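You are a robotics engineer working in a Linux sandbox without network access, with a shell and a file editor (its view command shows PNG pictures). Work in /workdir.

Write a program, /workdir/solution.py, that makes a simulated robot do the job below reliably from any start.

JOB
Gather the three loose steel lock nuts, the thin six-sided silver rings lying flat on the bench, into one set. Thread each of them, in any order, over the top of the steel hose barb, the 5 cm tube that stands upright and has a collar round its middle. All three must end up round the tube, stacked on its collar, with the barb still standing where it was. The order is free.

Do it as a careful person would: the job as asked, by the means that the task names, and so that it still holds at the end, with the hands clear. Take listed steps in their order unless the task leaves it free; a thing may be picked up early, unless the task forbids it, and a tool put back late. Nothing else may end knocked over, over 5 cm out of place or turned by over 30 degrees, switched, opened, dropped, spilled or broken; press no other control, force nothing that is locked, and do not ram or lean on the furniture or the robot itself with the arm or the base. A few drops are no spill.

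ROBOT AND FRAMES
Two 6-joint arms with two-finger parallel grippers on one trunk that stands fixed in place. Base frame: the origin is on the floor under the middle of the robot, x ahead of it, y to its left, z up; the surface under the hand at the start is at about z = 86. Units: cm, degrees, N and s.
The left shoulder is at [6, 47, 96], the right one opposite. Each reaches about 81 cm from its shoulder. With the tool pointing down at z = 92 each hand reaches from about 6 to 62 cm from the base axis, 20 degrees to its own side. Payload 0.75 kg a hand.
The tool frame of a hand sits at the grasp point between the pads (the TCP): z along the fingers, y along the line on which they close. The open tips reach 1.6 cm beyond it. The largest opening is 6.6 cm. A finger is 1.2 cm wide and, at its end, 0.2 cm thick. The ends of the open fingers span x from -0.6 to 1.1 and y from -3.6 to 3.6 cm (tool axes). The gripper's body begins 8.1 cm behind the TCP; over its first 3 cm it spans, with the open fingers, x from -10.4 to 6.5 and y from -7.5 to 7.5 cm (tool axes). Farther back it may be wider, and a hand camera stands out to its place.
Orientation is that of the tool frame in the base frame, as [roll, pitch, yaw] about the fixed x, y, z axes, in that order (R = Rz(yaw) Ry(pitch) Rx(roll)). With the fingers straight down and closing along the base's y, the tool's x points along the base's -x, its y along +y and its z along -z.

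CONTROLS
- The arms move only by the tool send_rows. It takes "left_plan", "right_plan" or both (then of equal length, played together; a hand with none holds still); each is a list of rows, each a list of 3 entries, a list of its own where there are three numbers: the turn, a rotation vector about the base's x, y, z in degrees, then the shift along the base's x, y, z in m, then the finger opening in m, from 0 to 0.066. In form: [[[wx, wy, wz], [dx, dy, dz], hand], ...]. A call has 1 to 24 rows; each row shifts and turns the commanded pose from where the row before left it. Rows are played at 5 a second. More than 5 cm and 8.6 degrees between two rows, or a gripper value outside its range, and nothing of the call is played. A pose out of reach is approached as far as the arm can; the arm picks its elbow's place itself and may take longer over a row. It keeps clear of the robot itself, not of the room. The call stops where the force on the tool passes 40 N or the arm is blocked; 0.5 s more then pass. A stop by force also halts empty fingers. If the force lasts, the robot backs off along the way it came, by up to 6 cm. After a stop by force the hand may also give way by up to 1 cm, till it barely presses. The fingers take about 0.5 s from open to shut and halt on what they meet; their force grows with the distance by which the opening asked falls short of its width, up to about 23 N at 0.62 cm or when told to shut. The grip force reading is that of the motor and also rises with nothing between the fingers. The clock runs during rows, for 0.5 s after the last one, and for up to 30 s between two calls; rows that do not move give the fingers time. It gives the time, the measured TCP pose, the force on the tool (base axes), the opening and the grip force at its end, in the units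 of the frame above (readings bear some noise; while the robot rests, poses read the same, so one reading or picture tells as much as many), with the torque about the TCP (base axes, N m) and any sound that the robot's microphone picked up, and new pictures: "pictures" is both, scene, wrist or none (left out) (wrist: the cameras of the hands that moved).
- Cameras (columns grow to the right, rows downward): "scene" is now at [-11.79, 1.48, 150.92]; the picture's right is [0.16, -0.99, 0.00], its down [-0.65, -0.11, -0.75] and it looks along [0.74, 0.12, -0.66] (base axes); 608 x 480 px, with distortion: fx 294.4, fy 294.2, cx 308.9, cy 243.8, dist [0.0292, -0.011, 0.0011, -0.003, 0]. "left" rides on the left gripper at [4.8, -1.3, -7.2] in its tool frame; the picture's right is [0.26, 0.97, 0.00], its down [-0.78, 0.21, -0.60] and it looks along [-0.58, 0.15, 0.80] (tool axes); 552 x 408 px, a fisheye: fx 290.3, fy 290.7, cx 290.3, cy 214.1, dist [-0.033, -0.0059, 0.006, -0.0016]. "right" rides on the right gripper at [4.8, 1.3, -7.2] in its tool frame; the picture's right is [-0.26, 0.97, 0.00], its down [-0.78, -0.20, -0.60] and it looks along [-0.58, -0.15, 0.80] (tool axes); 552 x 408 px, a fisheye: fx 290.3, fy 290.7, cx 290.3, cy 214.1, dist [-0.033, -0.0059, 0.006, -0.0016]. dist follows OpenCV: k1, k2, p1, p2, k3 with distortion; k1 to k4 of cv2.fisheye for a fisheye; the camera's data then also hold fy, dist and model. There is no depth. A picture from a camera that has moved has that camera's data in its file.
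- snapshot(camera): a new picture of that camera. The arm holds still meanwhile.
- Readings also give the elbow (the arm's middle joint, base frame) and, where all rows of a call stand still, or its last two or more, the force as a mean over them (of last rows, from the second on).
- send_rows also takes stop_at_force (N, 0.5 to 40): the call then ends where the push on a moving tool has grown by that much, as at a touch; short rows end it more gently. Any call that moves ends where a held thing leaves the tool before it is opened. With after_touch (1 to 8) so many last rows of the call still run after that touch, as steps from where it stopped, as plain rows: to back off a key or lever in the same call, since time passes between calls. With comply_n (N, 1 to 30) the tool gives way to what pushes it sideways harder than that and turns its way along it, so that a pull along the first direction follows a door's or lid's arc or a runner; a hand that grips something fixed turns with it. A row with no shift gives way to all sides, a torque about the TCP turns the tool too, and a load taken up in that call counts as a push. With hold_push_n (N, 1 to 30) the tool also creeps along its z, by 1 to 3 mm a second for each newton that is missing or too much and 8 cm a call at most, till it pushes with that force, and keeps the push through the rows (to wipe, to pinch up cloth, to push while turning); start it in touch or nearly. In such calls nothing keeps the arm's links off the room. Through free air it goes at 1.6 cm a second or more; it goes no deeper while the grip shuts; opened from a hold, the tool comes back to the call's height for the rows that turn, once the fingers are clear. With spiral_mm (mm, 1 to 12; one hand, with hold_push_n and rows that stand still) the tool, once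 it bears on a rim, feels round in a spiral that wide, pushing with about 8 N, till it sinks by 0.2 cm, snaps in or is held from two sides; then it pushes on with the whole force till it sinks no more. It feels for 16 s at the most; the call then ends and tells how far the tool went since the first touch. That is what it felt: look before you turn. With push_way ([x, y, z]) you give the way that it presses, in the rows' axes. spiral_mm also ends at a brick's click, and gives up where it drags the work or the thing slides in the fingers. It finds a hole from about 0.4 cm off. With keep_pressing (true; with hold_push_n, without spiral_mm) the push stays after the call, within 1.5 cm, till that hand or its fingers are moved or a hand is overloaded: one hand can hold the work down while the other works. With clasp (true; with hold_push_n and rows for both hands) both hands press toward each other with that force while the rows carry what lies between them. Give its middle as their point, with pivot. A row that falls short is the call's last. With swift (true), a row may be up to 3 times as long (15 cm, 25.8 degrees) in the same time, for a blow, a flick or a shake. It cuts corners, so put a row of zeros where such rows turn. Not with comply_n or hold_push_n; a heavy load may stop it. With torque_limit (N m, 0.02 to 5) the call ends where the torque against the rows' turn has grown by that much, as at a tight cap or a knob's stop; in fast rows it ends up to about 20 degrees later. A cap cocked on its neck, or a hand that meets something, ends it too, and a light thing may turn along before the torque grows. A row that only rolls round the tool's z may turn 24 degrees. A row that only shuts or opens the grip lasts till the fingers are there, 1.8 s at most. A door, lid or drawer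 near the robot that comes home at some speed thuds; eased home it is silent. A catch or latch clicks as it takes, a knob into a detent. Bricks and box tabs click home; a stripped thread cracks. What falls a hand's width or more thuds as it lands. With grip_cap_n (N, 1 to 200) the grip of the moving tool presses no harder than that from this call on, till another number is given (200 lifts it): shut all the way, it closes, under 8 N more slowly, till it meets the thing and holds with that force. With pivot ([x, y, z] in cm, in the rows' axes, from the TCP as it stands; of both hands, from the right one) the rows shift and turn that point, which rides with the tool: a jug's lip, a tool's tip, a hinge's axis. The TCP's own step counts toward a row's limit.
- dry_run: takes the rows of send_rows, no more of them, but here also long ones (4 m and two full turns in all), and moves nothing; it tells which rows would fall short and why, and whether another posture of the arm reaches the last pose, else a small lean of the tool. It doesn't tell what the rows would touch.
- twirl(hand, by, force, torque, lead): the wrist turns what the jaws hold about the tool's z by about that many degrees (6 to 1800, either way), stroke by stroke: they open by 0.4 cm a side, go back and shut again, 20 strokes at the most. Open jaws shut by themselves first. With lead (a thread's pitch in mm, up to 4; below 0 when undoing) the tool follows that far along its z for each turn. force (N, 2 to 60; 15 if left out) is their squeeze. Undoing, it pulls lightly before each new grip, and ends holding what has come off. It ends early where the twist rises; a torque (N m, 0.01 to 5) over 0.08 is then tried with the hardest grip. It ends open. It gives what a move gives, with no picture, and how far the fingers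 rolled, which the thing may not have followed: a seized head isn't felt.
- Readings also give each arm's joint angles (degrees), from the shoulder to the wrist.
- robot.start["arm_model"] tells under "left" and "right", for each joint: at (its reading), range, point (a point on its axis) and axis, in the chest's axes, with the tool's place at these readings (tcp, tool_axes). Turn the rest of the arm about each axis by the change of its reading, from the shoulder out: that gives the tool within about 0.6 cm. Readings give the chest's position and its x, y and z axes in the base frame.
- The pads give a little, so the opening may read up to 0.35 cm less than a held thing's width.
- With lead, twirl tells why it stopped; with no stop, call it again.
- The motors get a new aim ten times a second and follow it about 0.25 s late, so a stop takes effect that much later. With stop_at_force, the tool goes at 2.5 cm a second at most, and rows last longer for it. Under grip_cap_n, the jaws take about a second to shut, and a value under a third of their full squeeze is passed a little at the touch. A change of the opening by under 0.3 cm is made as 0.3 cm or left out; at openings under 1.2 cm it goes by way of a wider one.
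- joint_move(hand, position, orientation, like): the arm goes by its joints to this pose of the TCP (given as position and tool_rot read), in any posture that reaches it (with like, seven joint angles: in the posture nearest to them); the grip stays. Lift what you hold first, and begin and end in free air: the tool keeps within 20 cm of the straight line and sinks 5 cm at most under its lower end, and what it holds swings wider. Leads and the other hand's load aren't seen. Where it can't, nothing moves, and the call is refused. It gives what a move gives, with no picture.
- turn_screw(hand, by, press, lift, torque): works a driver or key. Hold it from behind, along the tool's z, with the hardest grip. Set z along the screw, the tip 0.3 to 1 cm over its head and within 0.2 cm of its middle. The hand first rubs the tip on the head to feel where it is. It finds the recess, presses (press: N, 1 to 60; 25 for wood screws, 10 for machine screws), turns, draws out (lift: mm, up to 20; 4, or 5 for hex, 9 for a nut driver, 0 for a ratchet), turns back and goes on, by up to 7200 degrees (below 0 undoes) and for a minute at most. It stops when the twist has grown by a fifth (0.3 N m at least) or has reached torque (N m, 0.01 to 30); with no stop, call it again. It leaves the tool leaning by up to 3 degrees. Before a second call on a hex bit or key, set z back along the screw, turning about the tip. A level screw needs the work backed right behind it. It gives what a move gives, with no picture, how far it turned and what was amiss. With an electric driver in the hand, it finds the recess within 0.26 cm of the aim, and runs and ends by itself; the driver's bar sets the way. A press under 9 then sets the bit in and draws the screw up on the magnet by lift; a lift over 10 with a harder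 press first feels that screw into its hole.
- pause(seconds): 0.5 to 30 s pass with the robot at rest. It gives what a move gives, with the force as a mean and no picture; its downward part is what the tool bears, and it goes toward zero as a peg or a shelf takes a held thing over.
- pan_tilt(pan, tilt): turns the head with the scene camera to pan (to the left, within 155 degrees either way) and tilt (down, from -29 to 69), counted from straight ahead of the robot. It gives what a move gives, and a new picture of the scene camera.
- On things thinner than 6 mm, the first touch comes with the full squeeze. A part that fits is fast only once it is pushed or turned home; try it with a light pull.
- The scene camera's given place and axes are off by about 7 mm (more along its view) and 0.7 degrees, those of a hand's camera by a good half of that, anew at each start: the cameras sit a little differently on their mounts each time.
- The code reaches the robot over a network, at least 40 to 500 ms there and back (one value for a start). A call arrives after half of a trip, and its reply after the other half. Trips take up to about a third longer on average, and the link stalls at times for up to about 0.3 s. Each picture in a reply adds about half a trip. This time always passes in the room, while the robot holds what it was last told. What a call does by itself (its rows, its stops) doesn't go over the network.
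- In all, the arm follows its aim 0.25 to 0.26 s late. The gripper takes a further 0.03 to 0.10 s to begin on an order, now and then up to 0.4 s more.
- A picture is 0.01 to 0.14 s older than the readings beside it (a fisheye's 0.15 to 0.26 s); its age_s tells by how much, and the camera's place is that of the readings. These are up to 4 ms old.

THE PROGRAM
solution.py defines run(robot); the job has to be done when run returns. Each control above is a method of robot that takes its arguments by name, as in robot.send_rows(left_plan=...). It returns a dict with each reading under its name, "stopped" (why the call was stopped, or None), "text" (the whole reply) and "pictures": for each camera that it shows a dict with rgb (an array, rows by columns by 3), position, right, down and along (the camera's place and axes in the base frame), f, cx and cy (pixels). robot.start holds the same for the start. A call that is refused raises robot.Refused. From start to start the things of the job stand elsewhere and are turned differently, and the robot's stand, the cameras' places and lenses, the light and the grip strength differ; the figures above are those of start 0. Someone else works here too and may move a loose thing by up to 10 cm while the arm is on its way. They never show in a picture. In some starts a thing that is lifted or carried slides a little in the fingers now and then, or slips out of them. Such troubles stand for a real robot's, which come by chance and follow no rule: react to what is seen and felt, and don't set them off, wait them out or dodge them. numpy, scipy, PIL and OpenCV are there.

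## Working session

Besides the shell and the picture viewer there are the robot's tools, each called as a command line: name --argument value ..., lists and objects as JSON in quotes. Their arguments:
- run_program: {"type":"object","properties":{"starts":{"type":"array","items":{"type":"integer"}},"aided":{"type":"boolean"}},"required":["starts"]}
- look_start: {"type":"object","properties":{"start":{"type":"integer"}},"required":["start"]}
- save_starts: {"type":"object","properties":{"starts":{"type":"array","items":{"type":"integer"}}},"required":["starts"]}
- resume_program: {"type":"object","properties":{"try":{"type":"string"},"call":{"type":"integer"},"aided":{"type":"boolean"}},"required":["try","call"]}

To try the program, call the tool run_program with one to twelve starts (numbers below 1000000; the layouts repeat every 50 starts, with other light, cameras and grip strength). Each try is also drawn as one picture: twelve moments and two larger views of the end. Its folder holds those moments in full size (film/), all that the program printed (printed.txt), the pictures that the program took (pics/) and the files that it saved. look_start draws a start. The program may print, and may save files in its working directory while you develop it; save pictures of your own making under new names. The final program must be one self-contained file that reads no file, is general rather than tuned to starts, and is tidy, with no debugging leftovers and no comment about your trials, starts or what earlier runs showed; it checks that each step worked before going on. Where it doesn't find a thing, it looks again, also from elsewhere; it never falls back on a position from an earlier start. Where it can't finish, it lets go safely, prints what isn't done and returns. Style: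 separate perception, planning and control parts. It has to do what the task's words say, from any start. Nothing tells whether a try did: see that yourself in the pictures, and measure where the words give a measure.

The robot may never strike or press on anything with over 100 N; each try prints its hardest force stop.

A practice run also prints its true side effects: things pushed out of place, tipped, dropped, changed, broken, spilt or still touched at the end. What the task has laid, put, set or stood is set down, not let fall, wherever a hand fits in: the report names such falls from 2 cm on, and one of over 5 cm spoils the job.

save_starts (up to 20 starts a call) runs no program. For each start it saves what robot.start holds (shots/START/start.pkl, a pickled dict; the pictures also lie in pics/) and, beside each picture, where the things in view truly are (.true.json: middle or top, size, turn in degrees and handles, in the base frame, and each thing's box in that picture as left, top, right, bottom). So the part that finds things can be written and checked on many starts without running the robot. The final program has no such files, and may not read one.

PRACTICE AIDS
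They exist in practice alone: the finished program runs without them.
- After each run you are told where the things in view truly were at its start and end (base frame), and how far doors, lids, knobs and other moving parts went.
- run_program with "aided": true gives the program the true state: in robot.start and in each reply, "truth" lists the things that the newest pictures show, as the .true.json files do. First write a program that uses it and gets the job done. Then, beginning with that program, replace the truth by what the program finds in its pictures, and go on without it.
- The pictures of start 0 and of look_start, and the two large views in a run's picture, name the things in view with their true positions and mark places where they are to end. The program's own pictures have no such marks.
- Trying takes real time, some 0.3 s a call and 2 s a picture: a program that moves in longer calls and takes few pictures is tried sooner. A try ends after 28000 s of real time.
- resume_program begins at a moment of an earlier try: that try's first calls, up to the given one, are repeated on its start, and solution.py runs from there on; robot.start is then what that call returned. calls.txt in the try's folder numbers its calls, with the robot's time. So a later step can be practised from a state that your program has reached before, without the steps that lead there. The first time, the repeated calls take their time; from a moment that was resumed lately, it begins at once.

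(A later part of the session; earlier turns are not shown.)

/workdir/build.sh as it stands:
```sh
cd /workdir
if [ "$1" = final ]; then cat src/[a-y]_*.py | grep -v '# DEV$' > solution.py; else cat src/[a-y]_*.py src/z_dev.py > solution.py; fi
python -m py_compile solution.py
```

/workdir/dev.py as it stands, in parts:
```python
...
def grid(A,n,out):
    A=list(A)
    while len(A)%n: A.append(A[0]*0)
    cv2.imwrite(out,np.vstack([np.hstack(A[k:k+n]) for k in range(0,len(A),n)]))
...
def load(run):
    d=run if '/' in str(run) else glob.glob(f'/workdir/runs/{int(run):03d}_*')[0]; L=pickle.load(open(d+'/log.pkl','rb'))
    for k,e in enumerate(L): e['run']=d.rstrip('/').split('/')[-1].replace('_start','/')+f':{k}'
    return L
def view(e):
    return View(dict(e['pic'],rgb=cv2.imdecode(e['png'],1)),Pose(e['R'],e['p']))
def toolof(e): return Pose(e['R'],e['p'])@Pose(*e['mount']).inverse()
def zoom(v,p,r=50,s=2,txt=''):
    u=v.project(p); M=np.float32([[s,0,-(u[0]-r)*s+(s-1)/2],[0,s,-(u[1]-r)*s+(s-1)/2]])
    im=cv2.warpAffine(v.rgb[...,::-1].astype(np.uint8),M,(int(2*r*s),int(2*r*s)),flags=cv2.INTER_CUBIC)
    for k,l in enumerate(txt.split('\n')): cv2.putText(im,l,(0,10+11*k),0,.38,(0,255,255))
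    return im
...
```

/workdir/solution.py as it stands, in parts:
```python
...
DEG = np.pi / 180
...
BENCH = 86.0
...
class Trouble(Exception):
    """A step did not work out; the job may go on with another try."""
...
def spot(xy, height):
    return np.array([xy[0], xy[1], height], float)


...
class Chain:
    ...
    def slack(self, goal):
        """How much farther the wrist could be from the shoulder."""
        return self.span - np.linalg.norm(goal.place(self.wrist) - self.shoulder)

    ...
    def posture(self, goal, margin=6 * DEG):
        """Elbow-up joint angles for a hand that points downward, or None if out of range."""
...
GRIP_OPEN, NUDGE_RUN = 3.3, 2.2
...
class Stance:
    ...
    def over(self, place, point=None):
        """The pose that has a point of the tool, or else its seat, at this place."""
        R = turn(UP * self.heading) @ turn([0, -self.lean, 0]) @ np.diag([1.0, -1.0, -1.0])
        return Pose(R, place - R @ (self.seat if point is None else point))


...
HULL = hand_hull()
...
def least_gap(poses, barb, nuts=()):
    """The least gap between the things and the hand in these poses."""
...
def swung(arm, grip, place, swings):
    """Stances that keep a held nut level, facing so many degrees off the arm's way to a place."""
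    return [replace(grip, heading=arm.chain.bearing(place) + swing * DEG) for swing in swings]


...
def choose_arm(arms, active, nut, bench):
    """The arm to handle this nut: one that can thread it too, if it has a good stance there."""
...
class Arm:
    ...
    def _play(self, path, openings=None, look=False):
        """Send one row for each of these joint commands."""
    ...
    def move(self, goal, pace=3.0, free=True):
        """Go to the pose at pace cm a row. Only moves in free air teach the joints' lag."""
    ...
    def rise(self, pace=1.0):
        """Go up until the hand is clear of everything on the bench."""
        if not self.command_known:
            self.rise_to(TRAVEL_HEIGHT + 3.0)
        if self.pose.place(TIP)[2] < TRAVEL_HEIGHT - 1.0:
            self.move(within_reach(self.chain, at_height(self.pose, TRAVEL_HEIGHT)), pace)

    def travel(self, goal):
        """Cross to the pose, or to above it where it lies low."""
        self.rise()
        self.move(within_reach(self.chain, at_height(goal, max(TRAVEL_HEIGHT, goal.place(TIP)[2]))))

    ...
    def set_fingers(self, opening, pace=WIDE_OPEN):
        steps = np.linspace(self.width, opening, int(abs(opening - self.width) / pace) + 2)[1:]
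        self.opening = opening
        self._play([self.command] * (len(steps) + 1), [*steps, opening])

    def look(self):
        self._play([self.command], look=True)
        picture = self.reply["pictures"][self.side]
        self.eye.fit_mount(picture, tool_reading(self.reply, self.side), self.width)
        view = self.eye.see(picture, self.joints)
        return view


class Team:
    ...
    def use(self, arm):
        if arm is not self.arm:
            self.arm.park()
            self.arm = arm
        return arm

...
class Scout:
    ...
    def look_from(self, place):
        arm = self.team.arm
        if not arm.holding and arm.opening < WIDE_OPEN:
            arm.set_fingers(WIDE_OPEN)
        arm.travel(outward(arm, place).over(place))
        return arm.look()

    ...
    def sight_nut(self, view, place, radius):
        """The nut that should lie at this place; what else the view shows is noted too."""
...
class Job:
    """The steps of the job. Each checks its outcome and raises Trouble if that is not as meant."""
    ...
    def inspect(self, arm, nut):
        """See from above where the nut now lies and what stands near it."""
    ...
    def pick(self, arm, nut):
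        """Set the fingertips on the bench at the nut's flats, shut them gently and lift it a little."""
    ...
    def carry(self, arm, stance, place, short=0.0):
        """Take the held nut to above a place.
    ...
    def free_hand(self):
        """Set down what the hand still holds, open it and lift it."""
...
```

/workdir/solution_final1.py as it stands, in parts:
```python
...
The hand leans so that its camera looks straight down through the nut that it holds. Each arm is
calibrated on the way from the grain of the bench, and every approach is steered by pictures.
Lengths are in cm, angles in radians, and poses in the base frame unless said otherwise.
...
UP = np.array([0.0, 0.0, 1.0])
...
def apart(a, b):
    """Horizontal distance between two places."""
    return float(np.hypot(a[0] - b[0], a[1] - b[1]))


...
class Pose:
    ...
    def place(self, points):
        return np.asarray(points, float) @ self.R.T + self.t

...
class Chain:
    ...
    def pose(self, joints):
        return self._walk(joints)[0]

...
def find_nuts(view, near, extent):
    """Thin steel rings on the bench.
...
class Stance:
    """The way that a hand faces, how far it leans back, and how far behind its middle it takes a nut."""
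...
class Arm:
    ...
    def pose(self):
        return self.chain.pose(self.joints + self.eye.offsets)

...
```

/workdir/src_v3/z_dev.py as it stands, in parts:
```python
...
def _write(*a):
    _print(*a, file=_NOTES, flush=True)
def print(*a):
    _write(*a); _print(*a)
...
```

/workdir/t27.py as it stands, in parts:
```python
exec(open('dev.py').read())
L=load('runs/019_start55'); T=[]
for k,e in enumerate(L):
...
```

```bash
cd /workdir && python - <<'EOF'
from dev import *
L=load('runs/019_start55'); A=[]
for k,e in enumerate(L):
    if e['who'] in('approach','thread'):
        v=view(e); T=toolof(e); c=T.place(Stance(0).seat)
        N=sorted([t for t in e['truth'] if 'nut' in t['name']],key=lambda t:apart(t['centre'],c))
        if not N or v.pose.t[2]-N[0]['centre'][2]>12: continue
        p=np.array(N[0]['centre'])
        if e['who']=='thread': p=c+UP*.2
        im=zoom(v,p,42,3.5); im=(255*(im/255.)**0.7).astype(np.uint8)
        cv2.putText(im,f"{k} {e['who']} tilt {N[0]['tilt']}",(5,20),0,.6,(0,255,255),2); A.append(im)
grid(A,5,'v/a.png'); print(len(A))
EOF
```

```text
13
```

View /workdir/v/a.png

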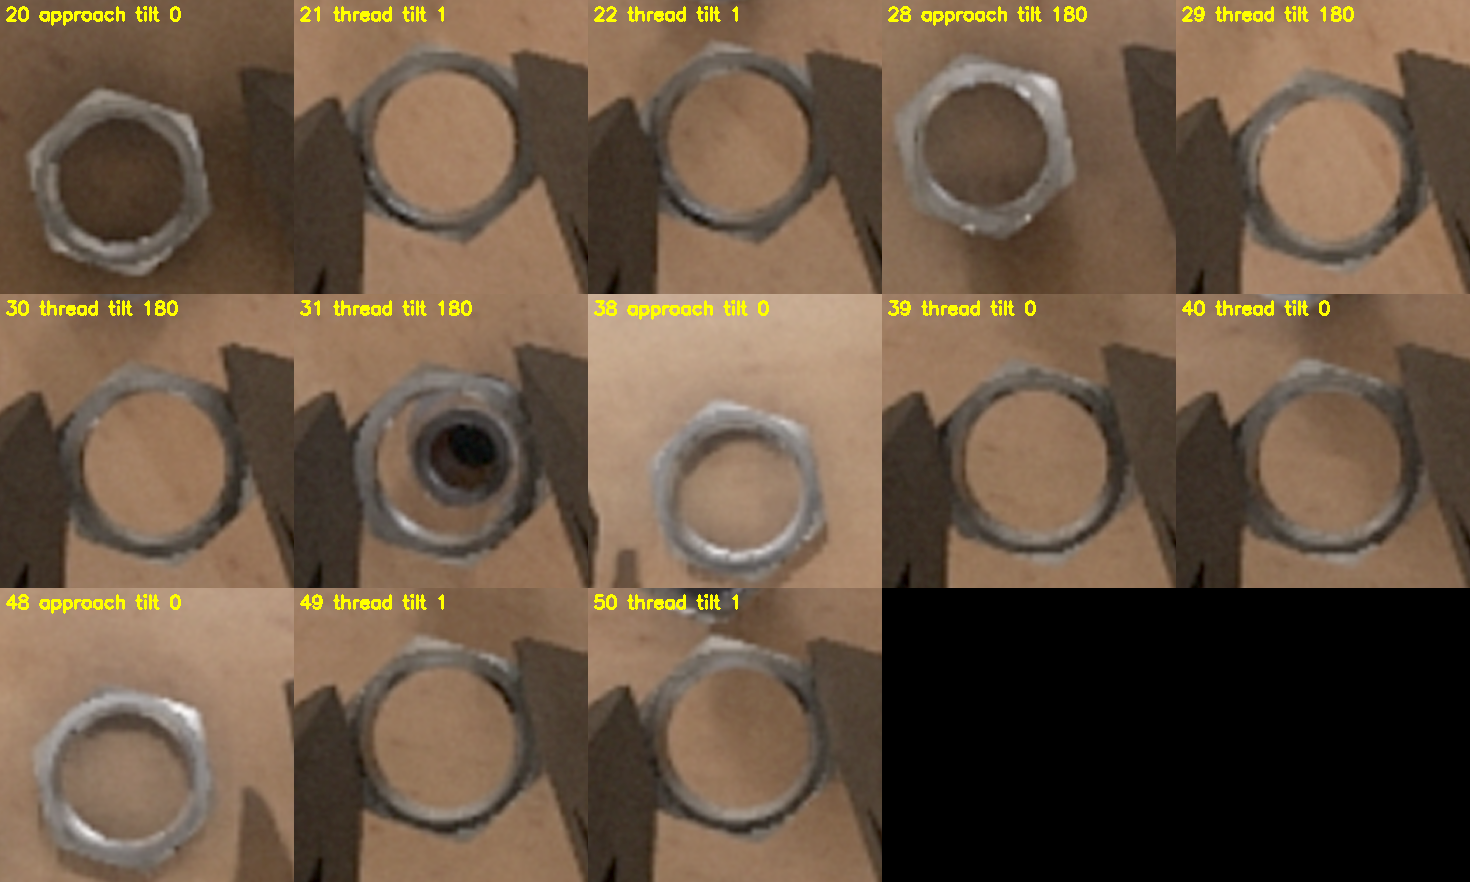

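```bash
cd /workdir && ls runs/009_start6 | head; head -c 2500 runs/009_start6/printed.txt; python - <<'EOF'
from dev import *
L=load('runs/009_start6')
for k,e in enumerate(L):
    print(k,e.get('t'),e['side'],np.round(e['p'],1),e.get('width'),[(t['centre'],t['tilt']) for t in e['truth'] if 'nut' in t['name']])
EOF
tail -60 runs/009_start6/solution.py
```

```text
calls.txt
film
film.png
log.pkl
pics
printed.txt
solution.py
  10.0 r park       tip [ 27.03 -36.01 102.64] miss [ 0.05 -0.01  0.57] q [0.1  1.13 0.13 0.07 0.33 0.31] w 6.60 [5.8, 9.2, 6.9]
  16.6 l park       tip [ 27.05  36.03 102.6 ] miss [0.08 0.03 0.54] q [ 0.21  0.8   0.34 -0.    0.06  0.4 ] w 6.60 [6.2, -8.7, 5.8]
  18.8 r run        tip [ 24.05 -21.99  97.35] miss [0.07 0.02 0.28] q [ 0.07  0.2   0.33 -0.01 -0.32 -0.07] w 6.60 [-3.2, -8.5, -0.9]
  19.6 r LOOK 0 run off [-0.   -0.26  0.37 -2.34  0.17  0.69] ((61, 45), 0.4) [ 0.02  0.01  0.01  0.04 -0.01  0.  ] w 6.60 []
  21.3 r run        tip [ 23.76 -17.06  97.01] miss [-0.22 -0.05 -0.05] q [-0.16  0.19 -0.2  -0.36 -0.05  0.11] w 6.60 [-3.6, -11.3, -2.9]
  22.1 r LOOK 1 run off [-0.   -0.28  0.35 -2.37  0.21  0.76] ((101, 84), 0.31) [ 0.03 -0.01  0.    0.    0.04 -0.01] w 6.60 []
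  24.4 r run        tip [23.92 -4.23 96.89] miss [-0.06 -0.21 -0.17] q [-0.03 -0.13  0.04 -0.11 -0.69 -0.31] w 6.60 [-3.5, -15.3, -3.4]
  25.2 r LOOK 2 run off [-0.   -0.25  0.33 -2.42  0.2   0.79] ((62, 44), 0.42) [-0.    0.    0.    0.01  0.    0.02] w 6.60 []
  27.2 r run        tip [34.79 -3.96 96.92] miss [-0.19  0.05 -0.14] q [-0.19  0.08 -0.39  0.01  0.32  0.03] w 6.60 [-8.8, -15.2, -4.0]
  28.0 r LOOK 3 run off [-0.   -0.22  0.31 -2.42  0.22  0.83] ((42, 35), 0.33) [ 0.01  0.   -0.    0.01 -0.02  0.  ] w 6.60 [('nut', 32.1, -2.2, 86.2, 0)]
  30.4 r run        tip [ 35.   -19.96  96.75] miss [ 0.02  0.05 -0.31] q [-0.05 -0.51  0.02  0.1   0.06 -0.2 ] w 6.60 [8.8, 13.6, 2.2]
  31.2 r LOOK 4 run off [-0.   -0.17  0.26 -2.39  0.28  0.88] ((60, 52), 0.29) [-0.02  0.01  0.   -0.02  0.   -0.01] w 6.60 []
  33.3 r run        tip [ 45.96 -20.09  97.02] miss [-0.02 -0.09 -0.05] q [ 0.1  -0.07  0.1  -0.19 -0.31  0.47] w 6.60 [-12.6, -9.8, -5.1]
  34.1 r LOOK 5 run off [-0.   -0.14  0.23 -2.42  0.29  0.9 ] ((45, 41), 0.29) [-0.    0.01  0.    0.01 -0.    0.02] w 6.60 []
  36.4 r run        tip [46.04 -5.97 96.91] miss [ 0.06  0.04 -0.15] q [ 0.04 -0.27  0.18 -0.04 -0.01  0.1 ] w 6.60 [-13.3, -17.0, -6.1]
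  37.2 r LOOK 6 run off [-0.   -0.14  0.21 -2.45  0.33  0.94] ((72, 49), 0.45) [ 0.01 -0.02 -0.    0.01  0.04  0.01] w 6.60 []
  40.8 r run        tip [32.07 -2.18 92.28] miss [-0.01  0.02 -0.79] q [-0.02 -0.82 -0.15  0.08  0.36 -0.19] w 3.30 [8.1, 20.0, -1.3]
  42.0 r settle     tip [32.   -2.19 92.66] miss [-0.08  0.01 -0.41] q [-0.08 -0.64  0.35 -0.11 -0.43 -0.01] w 3.30 [0.0, -0.2, -9.6]
  43.2 r settle     tip [32.08 -2.08 93.19] miss [0.01 0.12 0.12] q [-0.02 -0.06  0.34 -0.09 -00 19.6 right [ 24.9 -23.3 107.6] 6.6 [([32.1, -2.2, 86.2], 0), ([28.0, -6.4, 86.2], 0), ([23.1, 10.2, 86.2], 0)]
1 22.1 right [ 24.6 -18.1 107.1] 6.6 [([32.1, -2.2, 86.2], 0), ([28.0, -6.4, 86.2], 0), ([23.1, 10.2, 86.2], 0)]
2 25.2 right [ 24.9  -5.  106.9] 6.6 [([32.1, -2.2, 86.2], 0), ([28.0, -6.4, 86.2], 0), ([23.1, 10.2, 86.2], 0)]
3 28.0 right [ 35.5  -5.  106.9] 6.6 [([32.1, -2.2, 86.2], 0), ([28.0, -6.4, 86.2], 0), ([23.1, 10.2, 86.2], 0)]
4 31.2 right [ 35.5 -21.1 106.8] 6.6 [([32.1, -2.2, 86.2], 0), ([28.0, -6.4, 86.2], 0), ([23.1, 10.2, 86.2], 0)]
5 34.1 right [ 46.4 -21.3 107. ] 6.6 [([32.1, -2.2, 86.2], 0), ([28.0, -6.4, 86.2], 0), ([23.1, 10.2, 86.2], 0)]
6 37.2 right [ 46.6  -7.1 107. ] 6.6 [([32.1, -2.2, 86.2], 0), ([28.0, -6.4, 86.2], 0), ([23.1, 10.2, 86.2], 0)]
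7 45.2 right [ 32.3  -3.5 103.2] 3.3 [([32.1, -2.2, 86.2], 0), ([28.0, -6.4, 86.2], 0), ([23.1, 10.2, 86.2], 0)]
8 50.8 right [32.7 -3.9 99.2] 3.3 [([32.1, -2.2, 86.2], 0), ([28.0, -6.4, 86.2], 0), ([23.1, 10.2, 86.2], 0)]
9 55.1 right [32.7 -4.1 97. ] 3.3 [([32.1, -2.2, 86.2], 0), ([28.0, -6.4, 86.2], 0), ([23.1, 10.2, 86.2], 0)]
10 70.4 right [32.8 -4.  98.1] 1.72 [([32.1, -2.1, 88.0], 0), ([28.0, -6.4, 86.2], 0), ([23.1, 10.2, 86.2], 0)]
11 78.7 right [ 35.1   5.4 103.8] 1.72 [([33.7, 7.0, 93.7], 0), ([28.0, -6.4, 86.2], 0), ([23.1, 10.2, 86.2], 0)]
12 83.6 right [ 35.7   5.  102.6] 1.72 [([34.3, 6.6, 92.5], 0), ([28.0, -6.4, 86.2], 0), ([23.1, 10.2, 86.2], 0)]
13 87.0 right [ 35.8   5.  101.7] 1.72 [([34.4, 6.6, 91.6], 0), ([28.0, -6.4, 86.2], 0), ([23.1, 10.2, 86.2], 0)]
14 92.7 right [ 37.2   5.3 100.6] 1.72 [([35.9, 6.8, 90.5], 5), ([28.0, -6.4, 86.2], 0), ([23.1, 10.2, 86.2], 0)]
15 95.6 right [ 36.9   5.5 100. ] 1.72 [([35.5, 7.0, 89.9], 5), ([28.0, -6.4, 86.2], 0), ([23.1, 10.2, 86.2], 0)]
16 98.8 right [37.1  5.4 98.8] 1.72 [([35.7, 7.0, 88.7], 5), ([28.0, -6.4, 86.2], 0), ([23.1, 10.2, 86.2], 0)]
17 102.3 right [37.1  5.3 98.8] 3.62 [([37.6, 7.0, 86.2], 180), ([28.0, -6.4, 86.2], 0), ([23.1, 10.2, 86.2], 0)]
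18 106.0 right [ 35.9   4.9 103.7] 3.62 [([37.6, 7.0, 86.2], 180), ([28.0, -6.4, 86.2], 0), ([23.1, 10.2, 86.2], 0)]
19 110.0 right [ 40.7  -2.8 104.1] 6.6 [([37.6, 7.0, 86.2], 180), ([28.0, -6.4, 86.2], 0), ([23.1, 10.2, 86.2], 0)]
20 113.5 right [ 31.   12.5 103.6] 6.6 [([37.6, 7.0, 86.2], 180), ([28.0, -6.4, 86.2], 0), ([23.1, 10.2, 86.2], 0)]
21 121.1 right [ 28.7  -7.4 103.2] 3.3 [([37.6, 7.0, 86.2], 180), ([28.0, -6.4, 86.2], 0), ([23.1, 10.2, 86.2], 0)]
22 124.3 right [29.2 -8.  99.1] 3.3 [([37.6, 7.0, 86.2], 180), ([28.0, -6.4, 86.2], 0), ([23.1, 10.2, 86.2], 0)]
23 127.2 right [29.2 -8.  97.1] 3.3 [([37.6, 7.0, 86.2], 180), ([28.0, -6.4, 86.2], 0), ([23.1, 10.2, 86.2], 0)]
24 140.8 right [29.1 -8.1 98.1] 1.72 [([37.6, 7.0, 86.2], 180), ([27.8, -6.5, 88.1], 1), ([23.1, 10.2, 86.2], 0)]
25 153.2 right [ 35.2   5.2 104. ] 1.72 [([37.6, 7.0, 86.2], 180), ([33.6, 6.7, 93.9], 2), ([23.1, 10.2, 86.2], 0)]
26 158.0 right [ 36.2   5.5 102.4] 1.72 [([37.6, 7.0, 86.2], 180), ([34.7, 7.0, 92.3], 1), ([23.1, 10.2, 86.2], 0)]
27 160.5 right [ 37.2   5.7 101.8] 1.72 [([37.6, 7.0, 86.2], 180), ([35.7, 7.3, 91.7], 1), ([23.1, 10.2, 86.2], 0)]
28 168.2 right [ 36.7   6.1 101.3] 1.72 [([37.6, 7.0, 86.2], 180), ([35.2, 7.7, 91.3], 2), ([23.1, 10.2, 86.2], 0)]
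29 172.1 right [36.7  5.9 99.9] 1.72 [([37.6, 7.0, 86.2], 180), ([35.2, 7.4, 89.9], 27), ([23.1, 10.2, 86.2], 0)]
30 175.0 right [36.8  5.9 99.8] 1.72 [([37.6, 7.0, 86.2], 180), ([35.3, 7.4, 89.8], 27), ([23.1, 10.2, 86.2], 0)]
31 178.7 right [36.8  5.9 99.9] 3.62 [([37.6, 7.0, 86.2], 180), ([35.8, 8.1, 86.2], 180), ([23.1, 10.2, 86.2], 0)]
32 182.0 right [ 36.6   5.6 103.6] 3.62 [([37.6, 7.0, 86.2], 180), ([35.8, 8.1, 86.2], 180), ([23.1, 10.2, 86.2], 0)]
33 185.9 right [ 41.3  -1.8 104. ] 6.6 [([37.6, 7.0, 86.2], 180), ([35.8, 8.1, 86.2], 180), ([23.1, 10.2, 86.2], 0)]
34 192.0 right [ 23.7   9.1 103.1] 3.3 [([37.6, 7.0, 86.2], 180), ([35.8, 8.1, 86.2], 180), ([23.1, 10.2, 86.2], 0)]
35 195.0 right [24.4  8.6 98.8] 3.3 [([37.6, 7.0, 86.2], 180), ([35.8, 8.1, 86.2], 180), ([23.1, 10.2, 86.2], 0)]
36 197.8 right [24.4  8.6 96.9] 3.3 [([37.6, 7.0, 86.2], 180), ([35.8, 8.1, 86.2], 180), ([23.1, 10.2, 86.2], 0)]
37 210.2 right [24.4  8.6 98. ] 1.73 [([37.6, 7.0, 86.2], 180), ([35.8, 8.1, 86.2], 180), ([23.0, 10.2, 88.0], 1)]
38 219.6 right [ 35.1   5.4 104.5] 1.73 [([37.6, 7.0, 86.2], 180), ([35.8, 8.1, 86.2], 180), ([33.6, 7.0, 94.4], 1)]
39 228.3 right [ 36.7   6.1 102.8] 1.72 [([37.6, 7.0, 86.2], 180), ([35.8, 8.1, 86.2], 180), ([35.3, 7.6, 92.6], 1)]
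40 230.9 right [ 37.2   6.4 101.8] 1.72 [([37.6, 7.0, 86.2], 180), ([35.8, 8.1, 86.2], 180), ([35.7, 7.9, 91.5], 1)]
41 236.8 right [ 36.1   5.4 101.2] 1.72 [([37.6, 7.0, 86.2], 180), ([35.8, 8.1, 86.2], 180), ([34.7, 7.0, 91.1], 28)]
42 240.4 right [ 36.3   5.3 100.8] 1.72 [([37.6, 7.0, 86.2], 180), ([35.8, 8.1, 86.2], 180), ([34.9, 7.0, 90.7], 50)]
43 243.9 right [ 36.4   5.3 100.5] 1.68 [([37.6, 7.0, 86.2], 180), ([35.8, 8.1, 86.2], 180), ([34.8, 6.9, 90.5], 70)]
44 246.8 right [36.   5.4 98.4] 3.58 [([37.6, 7.0, 86.2], 180), ([35.8, 8.0, 86.2], 180), ([35.1, 9.8, 86.2], 180)]
45 250.5 right [ 36.1   5.  103.7] 3.58 [([37.6, 7.0, 86.2], 180), ([35.8, 8.0, 86.2], 180), ([35.1, 9.8, 86.2], 180)]
46 254.5 right [ 40.7  -2.7 103.7] 6.58 [([37.6, 7.0, 86.2], 180), ([35.8, 8.0, 86.2], 180), ([35.1, 9.8, 86.2], 180)]
47 262.9 left [ 24.4  23.3 106.6] 6.6 [([37.6, 7.0, 86.2], 180), ([35.8, 8.0, 86.2], 180), ([35.1, 9.8, 86.2], 180)]
48 265.4 left [ 25.   18.4 107.1] 6.6 [([37.6, 7.0, 86.2], 180), ([35.8, 8.0, 86.2], 180), ([35.1, 9.8, 86.2], 180)]
49 268.4 left [ 24.8   5.1 106. ] 6.6 [([37.6, 7.0, 86.2], 180), ([35.8, 8.0, 86.2], 180), ([35.1, 9.8, 86.2], 180)]
50 271.3 left [ 35.6   5.1 106.1] 6.6 [([37.6, 7.0, 86.2], 180), ([35.8, 8.0, 86.2], 180), ([35.1, 9.8, 86.2], 180)]
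51 274.6 left [ 35.1  21.2 105.9] 6.6 [([37.6, 7.0, 86.2], 180), ([35.8, 8.0, 86.2], 180), ([35.1, 9.8, 86.2], 180)]
52 277.6 left [ 46.   21.4 106.3] 6.6 [([37.6, 7.0, 86.2], 180), ([35.8, 8.0, 86.2], 180), ([35.1, 9.8, 86.2], 180)]
53 280.7 left [ 46.1   7.3 106.2] 6.6 [([37.6, 7.0, 86.2], 180), ([35.8, 8.0, 86.2], 180), ([35.1, 9.8, 86.2], 180)]
                if not R or apart(R[0][0], p) > 1.5: ok = False; break
                p = spot(R[0][0], BENCH)
            if not ok:
                a.move(stance(p + 12 * UP, head)); a.set_fingers(6.6); a.look()
                new = [n for n in a.reply["truth"] if n["name"] == "steel lock nut" and n["centre"][2] < 87 and all(apart(n["centre"], m["centre"]) > 1 for m in todo + nuts)]
                todo += new; nuts += new; continue
            a.settle(stance(p + .8 * UP, head), seat(LEAN), .06)
            a.move(stance(p - .2 * UP, head), .2, False); a.ease()
            a.set_fingers(0.9, .45); print("grip", a.width, a.reply[s + "_finger_force"]); a.set_fingers(0, .45); print("grip", a.width, a.reply[s + "_finger_force"])
            a.move(stance(p + 2 * UP, head), .5, False); v = a.look()
            R = find_rings(v, a.pose.place(seat(LEAN)) + .3 * UP, .6, NUT_RING, .02); print("held", R, [a.pose.local(r[0] - .3 * UP) for r in R], seat(LEAN))
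            a.move(stance(p + 8 * UP, head))
            if a.width < 1: continue
            hold = a.pose.local(R[0][0]) if 0 else seat(LEAN)
            b = spot(barb, BARB_TOP); head = a.chain.bearing(b) + SIDES[s] * 30 * DEG
            a.move(stance(b + 3 * UP, head))
            for h in (3, 1.5, .6):
                a.settle(stance(b + h * UP, head, point=hold), hold, .06)
                v = a.look(); R = find_rings(v, a.pose.place(hold) + .3 * UP, .5, NUT_RING, .02)
                if R: hold = a.pose.local(R[0][0] - .3 * UP)
                B = find_rings(v, b, .7, LIP_RING, .02); print("held", R, hold, "barb", B)
                if B: b = B[0][0]
            a.settle(stance(b + .5 * UP, head, point=hold), hold, .05)
            for z in (BARB_TOP - .5, BARB_TOP - 1.3, COLLAR_TOP + count * .4 + .25):
                a.move(stance(spot(b, z), head, point=hold), .2); a.look()
            a.set_fingers(3.6, .45); a.look()
            a.move(stance(b + 2.5 * UP, head), .7); a.look(); count += 1
            a.set_fingers(6.6)
            for d in (-9, 9):
                try:
                    a.move(stance(b + 2.5 * UP + d * compass(head + np.pi / 2), head)); a.look()
                except Trouble: pass
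        a.move(a.pose.shifted(UP * 4)); park(a)

import pickle as _pickle, sys as _sys, os as _os
np.set_printoptions(precision=2, suppress=True, linewidth=220)
_LOG = []
_TRUTH = {}
def note(kind, *a):
    who = _sys._getframe(2).f_code.co_name
    if kind == "move":
        arm, err, goal = a
        p = arm.pose; tip = np.array([0, 0, TIP_END])
        print(f"{arm.reply['t']:6.1f} {arm.side[0]} {who:10.10s} tip", p.place(tip), "miss", p.place(tip) - goal.place(tip), "q", err, f"w {arm.width:.2f}", arm.reply[arm.side + "_ft_force"])
    elif kind == "look":
        arm, v = a
        pic = arm.reply["pictures"][arm.side]; n = getattr(arm.eye, "note", None); arm.eye.note = None
        truth = [t for t in arm.reply.get("truth") or [] if t["name"] in ("steel lock nut", "steel hose barb")]
        _LOG.append(dict(who=who, side=arm.side, t=arm.reply["t"], R=v.pose.R, p=v.pose.t, width=arm.width, truth=truth, joints=arm.joints, offsets=arm.eye.offsets,
                         mount=(arm.eye.mount.R, arm.eye.mount.t), pic={k: x for k, x in pic.items() if k != "rgb"}, png=cv2.imencode(".png", pic["rgb"])[1]))
        print(f"{arm.reply['t']:6.1f} {arm.side[0]} LOOK {len(_LOG) - 1} {who} off", arm.eye.offsets / DEG, n and (n[:2], round(n[2], 2)), n[3][6:] if n else "", f"w {arm.width:.2f}",
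              [(t["name"][-3:], *t["centre"], t["tilt"]) for t in truth if apart(t["centre"], arm.pose.t) < 4])
    else:
        print("      ", kind, *a)
_run = run
def run(robot):
    try:
        _run(robot)
    finally:
        _pickle.dump(_LOG, open("log.pkl", "wb"))
```

```bash
cd /workdir && for d in runs/01[3-9]* runs/020*; do [ -f $d/notes.txt ] || continue; if grep -q "held thing left\|slipped out" $d/notes.txt; then echo "=== $d"; grep -B2 -A3 "held thing left\|slipped out" $d/notes.txt | grep -v "^       " | sed 's/miss.*//; s/off \[.*w [0-9.]* //; s/the commanded pose.*//' | cut -c1-170; fi; done
```

```text
=== runs/013_start60
Trying again: the right arm was stopped: stopped in row 4 (right hand): the held thing left the tool; 
 140.0 r rise       tip [ 31.96 -12.84  94.64] 
 144.0 r travel     tip [42.19 -3.19 94.6 ] 
 144.9 r LOOK 24 inspect [('nut', 43.1, -2.1, 86.2, 0)]
=== runs/013_start70
 339.1 r pick       tip [27.64  2.03 87.7 ] 
 341.8 r rise       tip [27.6   1.99 93.98] 
Trying again: the right arm was stopped: stopped in row 9 (right hand): the held thing left the tool; 
 360.6 r travel     tip [34.14 -0.03 95.31] 
 361.6 r LOOK 41 inspect [('nut', 34.2, -0.1, 86.2, 0)]
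=== runs/013_start76
 183.5 l pick       tip [39.5 17.9 86.1] 
 190.1 l pick       tip [39.28 17.95 87.87] 
Trying again: the left arm was stopped: stopped in row 9 (left hand): the held thing left the tool; 
 198.2 l travel     tip [39.14 17.92 94.68] 
 199.1 l LOOK 32 inspect [('nut', 40.3, 18.4, 86.2, 0)]
--
 270.7 r settle     tip [33.5  -0.32 86.61] 
 272.5 r pick       tip [33.79 -0.3  86.24] 
Trying again: the right arm was stopped: stopped in row 6 (right hand): the held thing left the tool; 
 285.0 r rise       tip [33.73 -0.14 94.25] 
 287.6 r travel     tip [33.56 -0.09 94.5 ] 
 288.4 r LOOK 39 inspect [('nut', 33.0, 0.5, 86.2, 0)]
=== runs/014_start52
 187.0 l LOOK 33 thread [('nut', 28.0, 13.8, 94.8, 0)]
Trying again: the left arm was stopped: stopped in row 5 (left hand): the held thing left the tool; 
 193.1 l rise       tip [28.25 13.36 95.05] 
 196.0 l travel     tip [28.27 13.44 94.71] 
 196.7 l LOOK 34 inspect []
=== runs/014_start75
 222.1 l pick       tip [49.52 13.23 86.93] 
 224.8 l rise       tip [49.61 13.35 93.42] 
Trying again: the left arm was stopped: stopped in row 10 (left hand): the held thing left the tool; 
 234.0 l travel     tip [41.7  19.9  95.75] 
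 234.8 l LOOK 35 inspect [('nut', 42.8, 19.2, 86.2, 0), ('arb', 43.6, 17.4, 88.6, 0), ('nut', 43.5, 17.3, 88.6, 0)]
--
 332.5 l pick       tip [36.06 -0.8  87.83] 
 335.0 l rise       tip [35.81 -0.98 94.22] 
Trying again: the left arm was stopped: stopped in row 9 (left hand): the held thing left the tool; 
 352.5 l travel     tip [40.56 17.81 94.77] 
 353.4 l LOOK 50 inspect [('nut', 43.5, 17.3, 89.0, 0), ('arb', 43.6, 17.4, 88.6, 0), ('nut', 43.5, 17.3, 88.6, 0)]
=== runs/014_start76
 253.4 l pick       tip [39.3  18.09 87.75] 
 255.9 l rise       tip [39.34 18.03 94.3 ] 
Trying again: the left arm was stopped: stopped in row 6 (left hand): the held thing left the tool; 
 265.1 l travel     tip [ 27.03  36.01 103.46] 
 271.5 r travel     tip [32.34  7.7  93.85] 
 272.4 r LOOK 37 inspect [('nut', 34.8, 4.4, 86.2, 0)]
--
 370.0 r pick       tip [35.23  4.07 86.15] 
 376.6 r pick       tip [35.19  3.85 87.49] 
Trying again: the right arm was stopped: stopped in row 6 (right hand): the held thing left the tool; 
 383.8 r rise       tip [35.52  4.29 95.34] 
 386.6 r travel     tip [35.36  4.27 95.06] 
 387.4 r LOOK 51 inspect [('nut', 34.8, 4.6, 86.2, 0)]
=== runs/019_start54
 250.4 l settle     tip [38.75  2.08 86.8 ] 
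 252.7 l pick       tip [38.77  2.09 86.04] 
Trying again: the left arm was stopped: stopped in row 5 (left hand): the held thing left the tool; 
 260.6 l rise       tip [39.1   1.49 95.17] 
 272.5 l travel     tip [ 26.73 -14.32  94.05] 
 273.5 l LOOK 39 inspect [('nut', 27.3, -15.1, 86.2, 0)]
=== runs/019_start55
Trying again: the right arm was stopped: stopped in row 5 (right hand): the held thing left the tool; 
 140.7 r rise       tip [ 39.27 -10.62  95.26] 
 143.6 r travel     tip [ 39.29 -10.85  95.35] 
 144.3 r LOOK 23 inspect [('arb', 39.6, -11.0, 88.6, 0)]
=== runs/019_start75
 135.8 l carry      tip [26.75  9.05 89.  ] 
Trying again: the left arm was stopped: stopped in row 10 (left hand): the held thing left the tool; 
 144.1 l rise       tip [36.36 13.73 95.25] 
 147.2 l travel     tip [36.14 13.83 95.  ] 
 148.1 l LOOK 21 inspect [('nut', 34.5, 12.9, 86.2, 0)]
--
 348.4 l carry      tip [35.98 -0.94 89.25] 
 351.5 l carry      tip [34.25 16.89 89.41] 
Trying again: the left arm was stopped: stopped in row 7 (left hand): the held thing left the tool; 
 358.9 l rise       tip [41.27 21.03 94.12] 
 362.8 l travel     tip [40.98 20.43 94.48] 
 363.6 l LOOK 46 inspect [('nut', 38.8, 19.7, 86.2, 0)]
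=== runs/020_start60
 222.6 r carry      tip [ 31.25 -37.34  89.21] 
 226.0 r carry      tip [ 30.92 -18.62  89.26] 
Trying again: the right arm was stopped: stopped in row 7 (right hand): the held thing left the tool; 
 235.8 r travel     tip [ 31.3  -15.79  94.53] 
 236.6 r LOOK 33 inspect [('arb', 32.1, -13.1, 88.6, 0), ('nut', 31.6, -15.6, 86.2, 0), ('nut', 32.0, -13.1, 88.6, 0)]
--
Trying again: the right arm was stopped: stopped in row 6 (right hand): the held thing left the tool; 
 347.4 r travel     tip [ 32.04 -12.79  94.46] 
 348.2 r LOOK 48 inspect [('nut', 31.7, -15.5, 86.2, 0), ('arb', 32.1, -13.1, 88.6, 0), ('nut', 32.0, -13.0, 89.0, 0), ('nut', 32.0, -13.1, 88.6, 0)]
=== runs/020_start65
 283.9 l pick       tip [32.23  1.54 88.  ] 
Trying again: the left arm was stopped: stopped in row 4 (left hand): the held thing left the tool; 
 291.6 l rise       tip [32.42  1.96 94.3 ] 
 294.9 l travel     tip [32.35  1.59 94.26] 
 295.9 l LOOK 39 inspect [('nut', 32.5, 0.6, 86.2, 0)]
--
 346.1 l settle     tip [24.75 -6.49 91.66] 
 348.0 l enter      tip [24.77 -6.64 92.45] 
Trying again: the left arm was stopped: stopped in row 5 (left hand): the held thing left the tool; 
 358.0 l travel     tip [25.24 -3.82 94.23] 
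 359.0 l LOOK 44 inspect [('nut', 24.8, -2.5, 86.2, 0)]
```

```bash
cd /workdir && python - <<'EOF'
import pickle,glob
s=pickle.load(open(sorted(glob.glob('shots/*/start.pkl'))[0],'rb'))
m=s['arm_model']['left']; print(m['range']); print(m['at']); print(m['point']); print(m['axis']); print(m['tcp'])
EOF
cat > t28.py <<'EOF'
from dev import *
import os
A=[]
rng=np.random.default_rng(0)
for d in sorted(glob.glob('runs/019*')+glob.glob('runs/020*')):
    L=load(d); got={'approach':0,'thread':0}
    for k,e in enumerate(L):
        if e['who'] not in got or got[e['who']]>=1: continue
        v=view(e); T=toolof(e); c=T.place(Stance(0).seat)
        N=sorted([t for t in e['truth'] if 'nut' in t['name']],key=lambda t:np.linalg.norm(t['centre']-c))
        if not N or v.pose.t[2]-N[0]['centre'][2]>12: continue
        if e['who']=='thread': p=c+UP*.2
        else:
            f=find_nuts(v,c,2.0)
            if not f: continue
            p=f[0].place+UP*.3
        got[e['who']]+=1
        im=zoom(v,p,38,2.6); im=(255*(im/255.)**0.7).astype(np.uint8)
        cv2.putText(im,f"{e['run']} t{N[0]['tilt']}",(2,12),0,.4,(0,255,255),1); A.append(im)
grid(A,8,'v/a.png'); print(len(A))
EOF
python t28.py
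```

```text
[[-175.0, 175.0], [-104.0, 70.0], [0.0, 0.0], [2.0, 178.0], [-175.0, 175.0], [-105.0, 126.0], [-175.0, 175.0]]
[51.25, 13.68, 0.0, 72.57, -0.02, 94.51, 51.13]
[[6.0, 47.0, -4.8], [6.0, 47.0, 0.0], [6.0, 47.0, 0.0], [14.06, 36.96, 27.74], [26.56, 21.39, 29.05], [32.8, 13.61, 29.71], [32.72, 13.72, 19.23]]
[[0.0, 0.0, -1.0], [0.7798, 0.626, 0.0], [0.0, 0.0, 0.0], [0.7798, 0.626, 0.0], [-0.6246, 0.7782, -0.0655], [0.7798, 0.626, 0.0004], [0.0079, -0.0105, 0.9999]]
[32.65, 13.82, 9.73]
40
```

View /workdir/v/a.png

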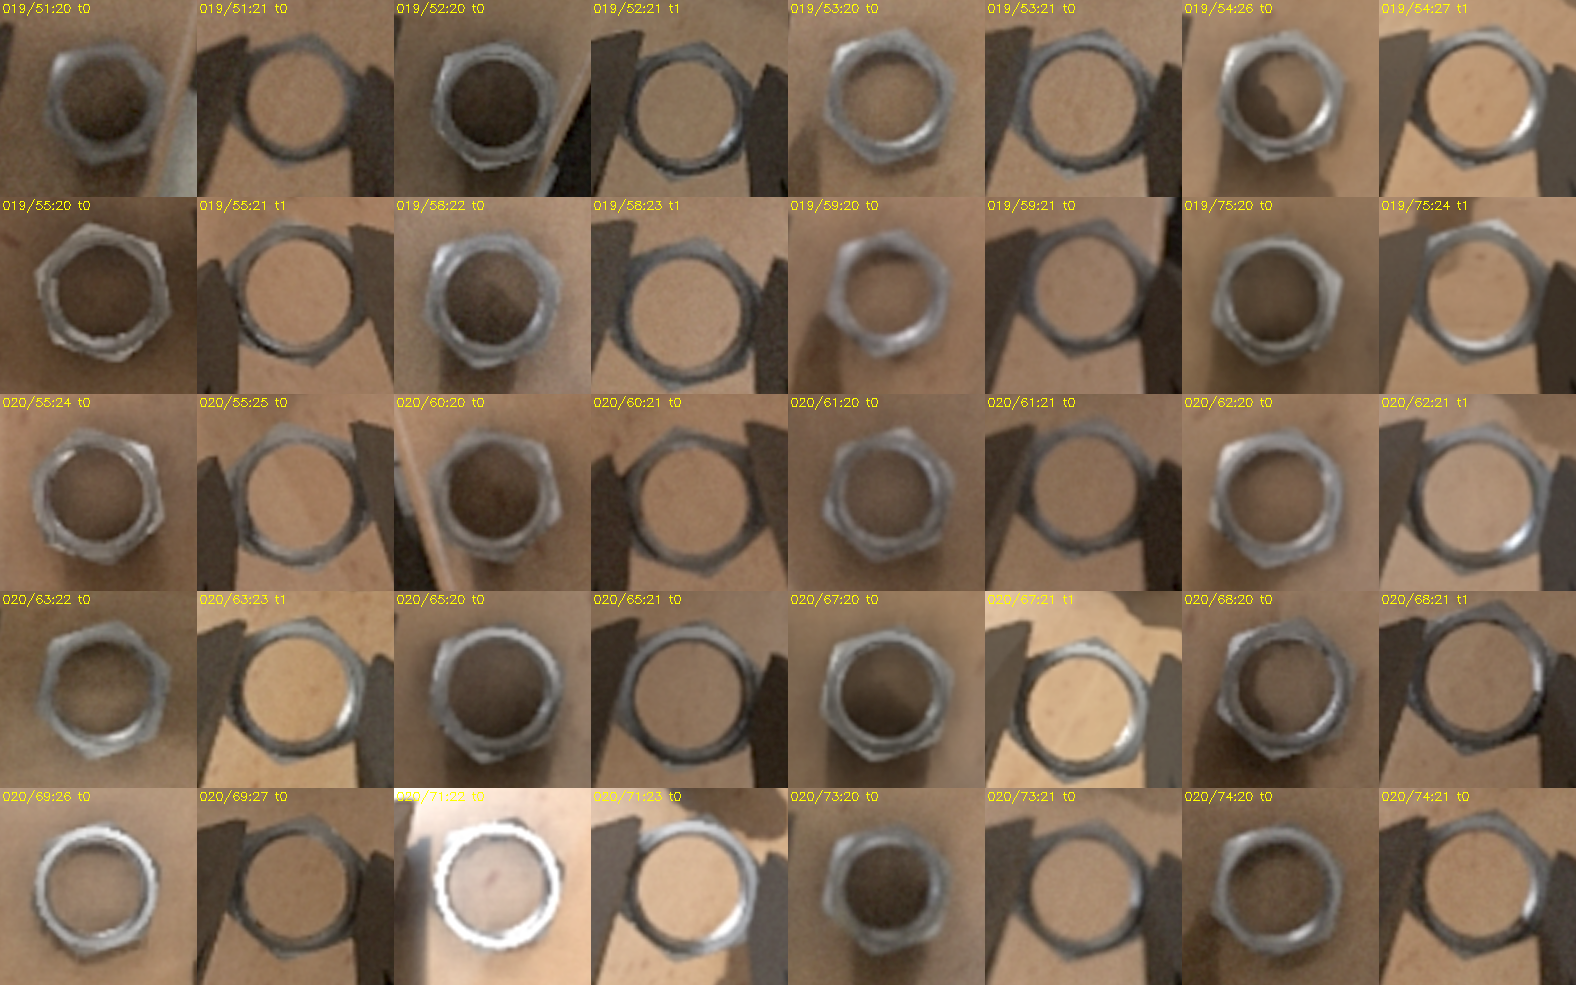

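```bash
cd /workdir && cat > exp4.py <<'EOF'


def hull_gap(pose):
    return pose.place(HULL)[:, 2].min() - BENCH

def plan_roll(arm, grip, bench, lean):
    best = None
    for x in range(26, 40, 3):
        for y in range(-30, 31, 4):
            place = spot((x, y), BENCH)
            if apart(place, bench.barb) < 8 or any(apart(place, n.place) < 7 for n in bench.nuts): continue
            for heading in np.arange(-180, 180, 30) * DEG:
                s0 = replace(grip, heading=heading); s1 = replace(grip, heading=heading, lean=lean)
                axle = grip.seat
                P = [s0.over(place + UP * 3), s1.over(place + UP * 3, axle), s1.over(place + 4 * s1.ahead + UP * .5, axle)]
                J = [arm.chain.posture(p) for p in P]
                if any(j is None for j in J) or min(arm.chain.slack(p) for p in P) < 2 or np.abs(J[0] - J[1]).max() > 110 * DEG: continue
                pts = P[2].place(HULL); low = pts[pts[:, 2] < BENCH + 5]
                if low[:, 0].max() > 46 or least_gap(P, bench.barb, bench.nuts) < 4: continue
                cost = apart(place, arm.pose.t) + 5 * np.abs(J[0] - arm.joints).max() + 10 * abs(J[1][3])
                if best is None or cost < best[0]: best = cost, place, s0, s1, J
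    return best

def _gather(self):
    real = self.team.arms[0].robot
    class Proxy:
        extra = {}
        def __getattr__(s, k): return getattr(real, k)
        def send_rows(s, **kw):
            kw.update(Proxy.extra); Proxy.extra = {}
            return real.send_rows(**kw)
    for a in self.team.arms: a.robot = Proxy()
    if not hasattr(self, "todo"): self.todo = list(zip([n.place for n in self.bench.nuts], [(5, -42), (200, -42), (3, -35)]))
    self.free_hand()
    while self.todo:
        p, (cap, lean) = self.todo.pop(0)
        nut = min(self.bench.nuts, key=lambda n: apart(n.place, p))
        arm = self.team.use(choose_arm(self.team.arms, self.team.arm, nut, self.bench))
        self.pick(arm, self.inspect(arm, nut))
        arm.look()
        plan = plan_roll(arm, self.grip, self.bench, lean * DEG)
        if plan is None: raise Trouble("no roll plan")
        _, place, s0, s1, J = plan
        print("roll", cap, lean, place, round(s0.heading / DEG), self.grip.lean / DEG, [np.round(j / DEG) for j in J])
        axle = self.grip.seat
        self.carry(arm, s0, place)
        arm.move(s0.over(place + UP * 4))
        arm.look()
        arm.move(s1.over(place + UP * 4, axle))
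        arm.move(s1.over(place + UP * 2.2, axle), 1.0)
        keep = arm.eye.see
        def peek():
            arm._play([arm.command], look=True)
            T = [(t["centre"], t["tilt"]) for t in arm.reply["truth"] if t["name"] == "steel lock nut" and apart(t["centre"], arm.pose.t) < 4]
            _write("   peek", arm.pose.place(axle), T, arm.width, arm.reply[arm.side + "_finger_force"], arm.reply[arm.side + "_ft_force"])
        Proxy.extra = dict(grip_cap_n=cap)
        arm.move(s1.over(place + UP * 1.5, axle), 0.3); peek()
        try:
            for k in (1, 2, 3, 4):
                arm.move(s1.over(place + k * s1.ahead + UP * (1.5 - .35 * k), axle), 0.25, free=False); peek()
        finally:
            Proxy.extra = dict(grip_cap_n=200)
            self.grip = None
            arm.set_fingers(GRIP_OPEN, 0.45)
            peek()
            arm.rise()
        end = place + 4 * s1.ahead
        arm.travel(s0.over(end))
        nut = self.scout.sight_nut(self.scout.look_from(end), end, 4.0)
        self.pick(arm, self.inspect(arm, nut))
        arm.look()
        for sw in (-25, 25):
            s = swung(arm, self.grip, end, [sw])[0]
            if arm.chain.posture(s.over(end + UP * 3)) is not None and abs(arm.chain.posture(s.over(end + UP * 3))[5] - arm.joints[5]) < 3:
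                arm.move(s.over(end + UP * 3)); arm.look()
        self.free_hand()
Job.gather = _gather
EOF
sh build.sh; cat exp4.py >> solution.py; python -m py_compile solution.py; python - <<'EOF'
from dev import *
for lean in (-35,-42,-45):
    s=Stance(0); t=replace(s,lean=lean*DEG); P=t.over(spot((0,0),BENCH+.5),s.seat); h=P.place(HULL)
    print(lean,h[:,2].min()-BENCH, h[-2520:,2].min()-BENCH, P.place([4.8,0,-7.2])-[0,0,BENCH])
EOF
```

```text
-35 0.06689577268672053 4.797192599838539 [9.05 0.   5.04]
-42 -0.019725713895255126 3.430186452561472 [9.53 0.   3.9 ]
-45 -0.05454880880566293 2.829739751654259 [9.7 0.  3.4]
```

run_program --starts '[61,55]' --aided true

```text
start 61: the program ran to its end; ended at 358 s after 185 calls; force stops 0; side effects: lock nut tipped; lock nut tipped; lock nut tipped; picture: runs/022_start61/film.png
truly, at the start (base frame, cm): steel lock nut middle [29.3, 4.7, 86.2], turned 47.0 degrees; steel hose barb middle [27.5, -9.7, 88.6], turned 75.0 degrees; steel lock nut middle [23.3, -19.9, 86.2], turned -94.0 degrees; steel lock nut middle [34.2, 7.9, 86.2], turned 174.0 degrees; green tray for passed parts middle [52.5, -27.5, 87.1], turned -90.0 degrees; brass nozzle middle [54.8, -24.1, 87.1], turned 164.0 degrees; brass nozzle middle [54.8, -27.4, 87.1], turned -42.0 degrees; brass nozzle middle [54.7, -29.9, 87.1], turned 90.0 degrees; blue plastic cradle middle [54.4, -1.6, 86.4], turned -113.0 degrees; threaded brass nipple middle [57.1, -2.7, 86.9], turned 178.0 degrees; bronze bush middle [53.3, 1.0, 86.5], turned -90.0 degrees; brass nozzle middle [60.6, -3.4, 86.7], turned -171.0 degrees; white plastic roller middle [57.4, 0.3, 86.5], turned -68.0 degrees; white flanged bearing middle [55.9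, 2.9, 86.4], turned -90.0 degrees; red tray for rejects middle [65.5, -27.5, 87.1], turned -90.0 degrees; threaded nickel sleeve middle [60.3, 0.2, 86.7], turned -174.0 degrees
truly, at the end (base frame, cm): 
truly, parts that move: parts scale tare button slides from 0 (shut) to 2 (open) mm: -0 at the start, -0 to -0 on the way, -0 at the end; lid of the ink pad turns from 0 (shut) to 180 (open) degrees: 180 at the start, 180 to 180 on the way, 180 at the end
roll 5 -42 [ 26. -22.  86.] 150 27.0 [array([ 35.,   8., 116.,  26.,  70.,  53.]), array([ 77.,   9., 122., -43.,  70., 130.]), array([ 83.,  14., 120., -41.,  71., 136.])]
Trying again: the right arm was stopped: stopped in row 7 (right hand): the held thing left the tool; the commanded pose is now the measured one.
roll 200 -42 [26.  6. 86.] -150 27.0 [array([52., 26., 88., 28., 73., 72.]), array([ 81.,  34.,  81., -39.,  85., 122.]), array([ 85.,  39.,  77., -37.,  86., 125.])]
Trying again: no nut lies where one was expected.
roll 3 -35 [32. 14. 86.] -90 27.0 [array([ 42.,   8., 116.,  31.,  42., 111.]), array([ 60.,  39.,  67., -17., 104., 151.]), array([ 62.,  49.,  54., -16., 108., 151.])]
All three nuts are on the barb.

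start 55: the program ran to its end; ended at 409 s after 218 calls; force stops 0; side effects: lock nut tipped; lock nut tipped; picture: runs/022_start55/film.png
truly, at the start (base frame, cm): steel lock nut middle [41.8, 1.7, 86.2], turned 69.0 degrees; steel hose barb middle [39.6, -11.0, 88.6], turned 104.0 degrees; steel lock nut middle [40.4, -24.3, 86.2], turned -134.0 degrees; steel lock nut middle [37.6, 6.4, 86.2], turned 95.0 degrees; green tray for passed parts middle [57.5, -27.5, 87.1], turned -90.0 degrees; brass nozzle middle [59.8, -24.1, 87.1], turned 164.0 degrees; brass nozzle middle [59.8, -27.4, 87.1], turned -42.0 degrees; brass nozzle middle [59.7, -29.9, 87.1], turned 90.0 degrees; bronze bush middle [58.3, 1.0, 86.5], turned -90.0 degrees; blue plastic cradle middle [59.4, -1.6, 86.4], turned -113.0 degrees; parts scale tare button middle [53.9, 31.0, 87.9], slid to -0.0 (shut 0.0, open 0.2); white flanged bearing middle [60.9, 2.9, 86.4], turned -90.0 degrees; threaded brass nipple middle [62.1, -2.7, 86.9], turned 178.0 degrees; brass fork contact middle [62.5, 6.8, 86.6], turned -166.0 degrees; nickel pipe union middle [63.8, 4.6, 86.7], turned 173.0 degrees; white plastic roller middle [62.4, 0.3, 86.5], turned -68.0 degrees
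truly, at the end (base frame, cm): 
truly, parts that move: parts scale tare button slides from 0 (shut) to 2 (open) mm: -0 at the start, -0 to -0 on the way, -0 at the end; vice jaw slides from 0 (shut) to 80 (open) mm: 0 at the start, 0 to 0 on the way, 0 at the end
roll 5 -42 [ 29. -18.  86.] 90 27.0 [array([ 40.,  -0., 127.,  33.,  40., 107.]), array([ 62.,  34.,  80., -19., 104., 154.]), array([ 64.,  43.,  68., -18., 106., 155.])]
roll 200 -42 [35. -2. 86.] 150 27.0 [array([47., 45., 55., 26., 88., 74.]), array([ 73.,  46.,  58., -41.,  87., 109.]), array([ 77.,  50.,  55., -40.,  89., 112.])]
Trying again: the right arm was stopped: stopped in row 10 (right hand): the held thing left the tool; the commanded pose is now the measured one.
roll 3 -35 [29.  2. 86.] 150 27.0 [array([54., 43., 58., 27., 83., 80.]), array([ 77.,  50.,  47., -33.,  94., 109.]), array([ 81.,  56.,  42., -32.,  96., 112.])]
All three nuts are on the barb.
```

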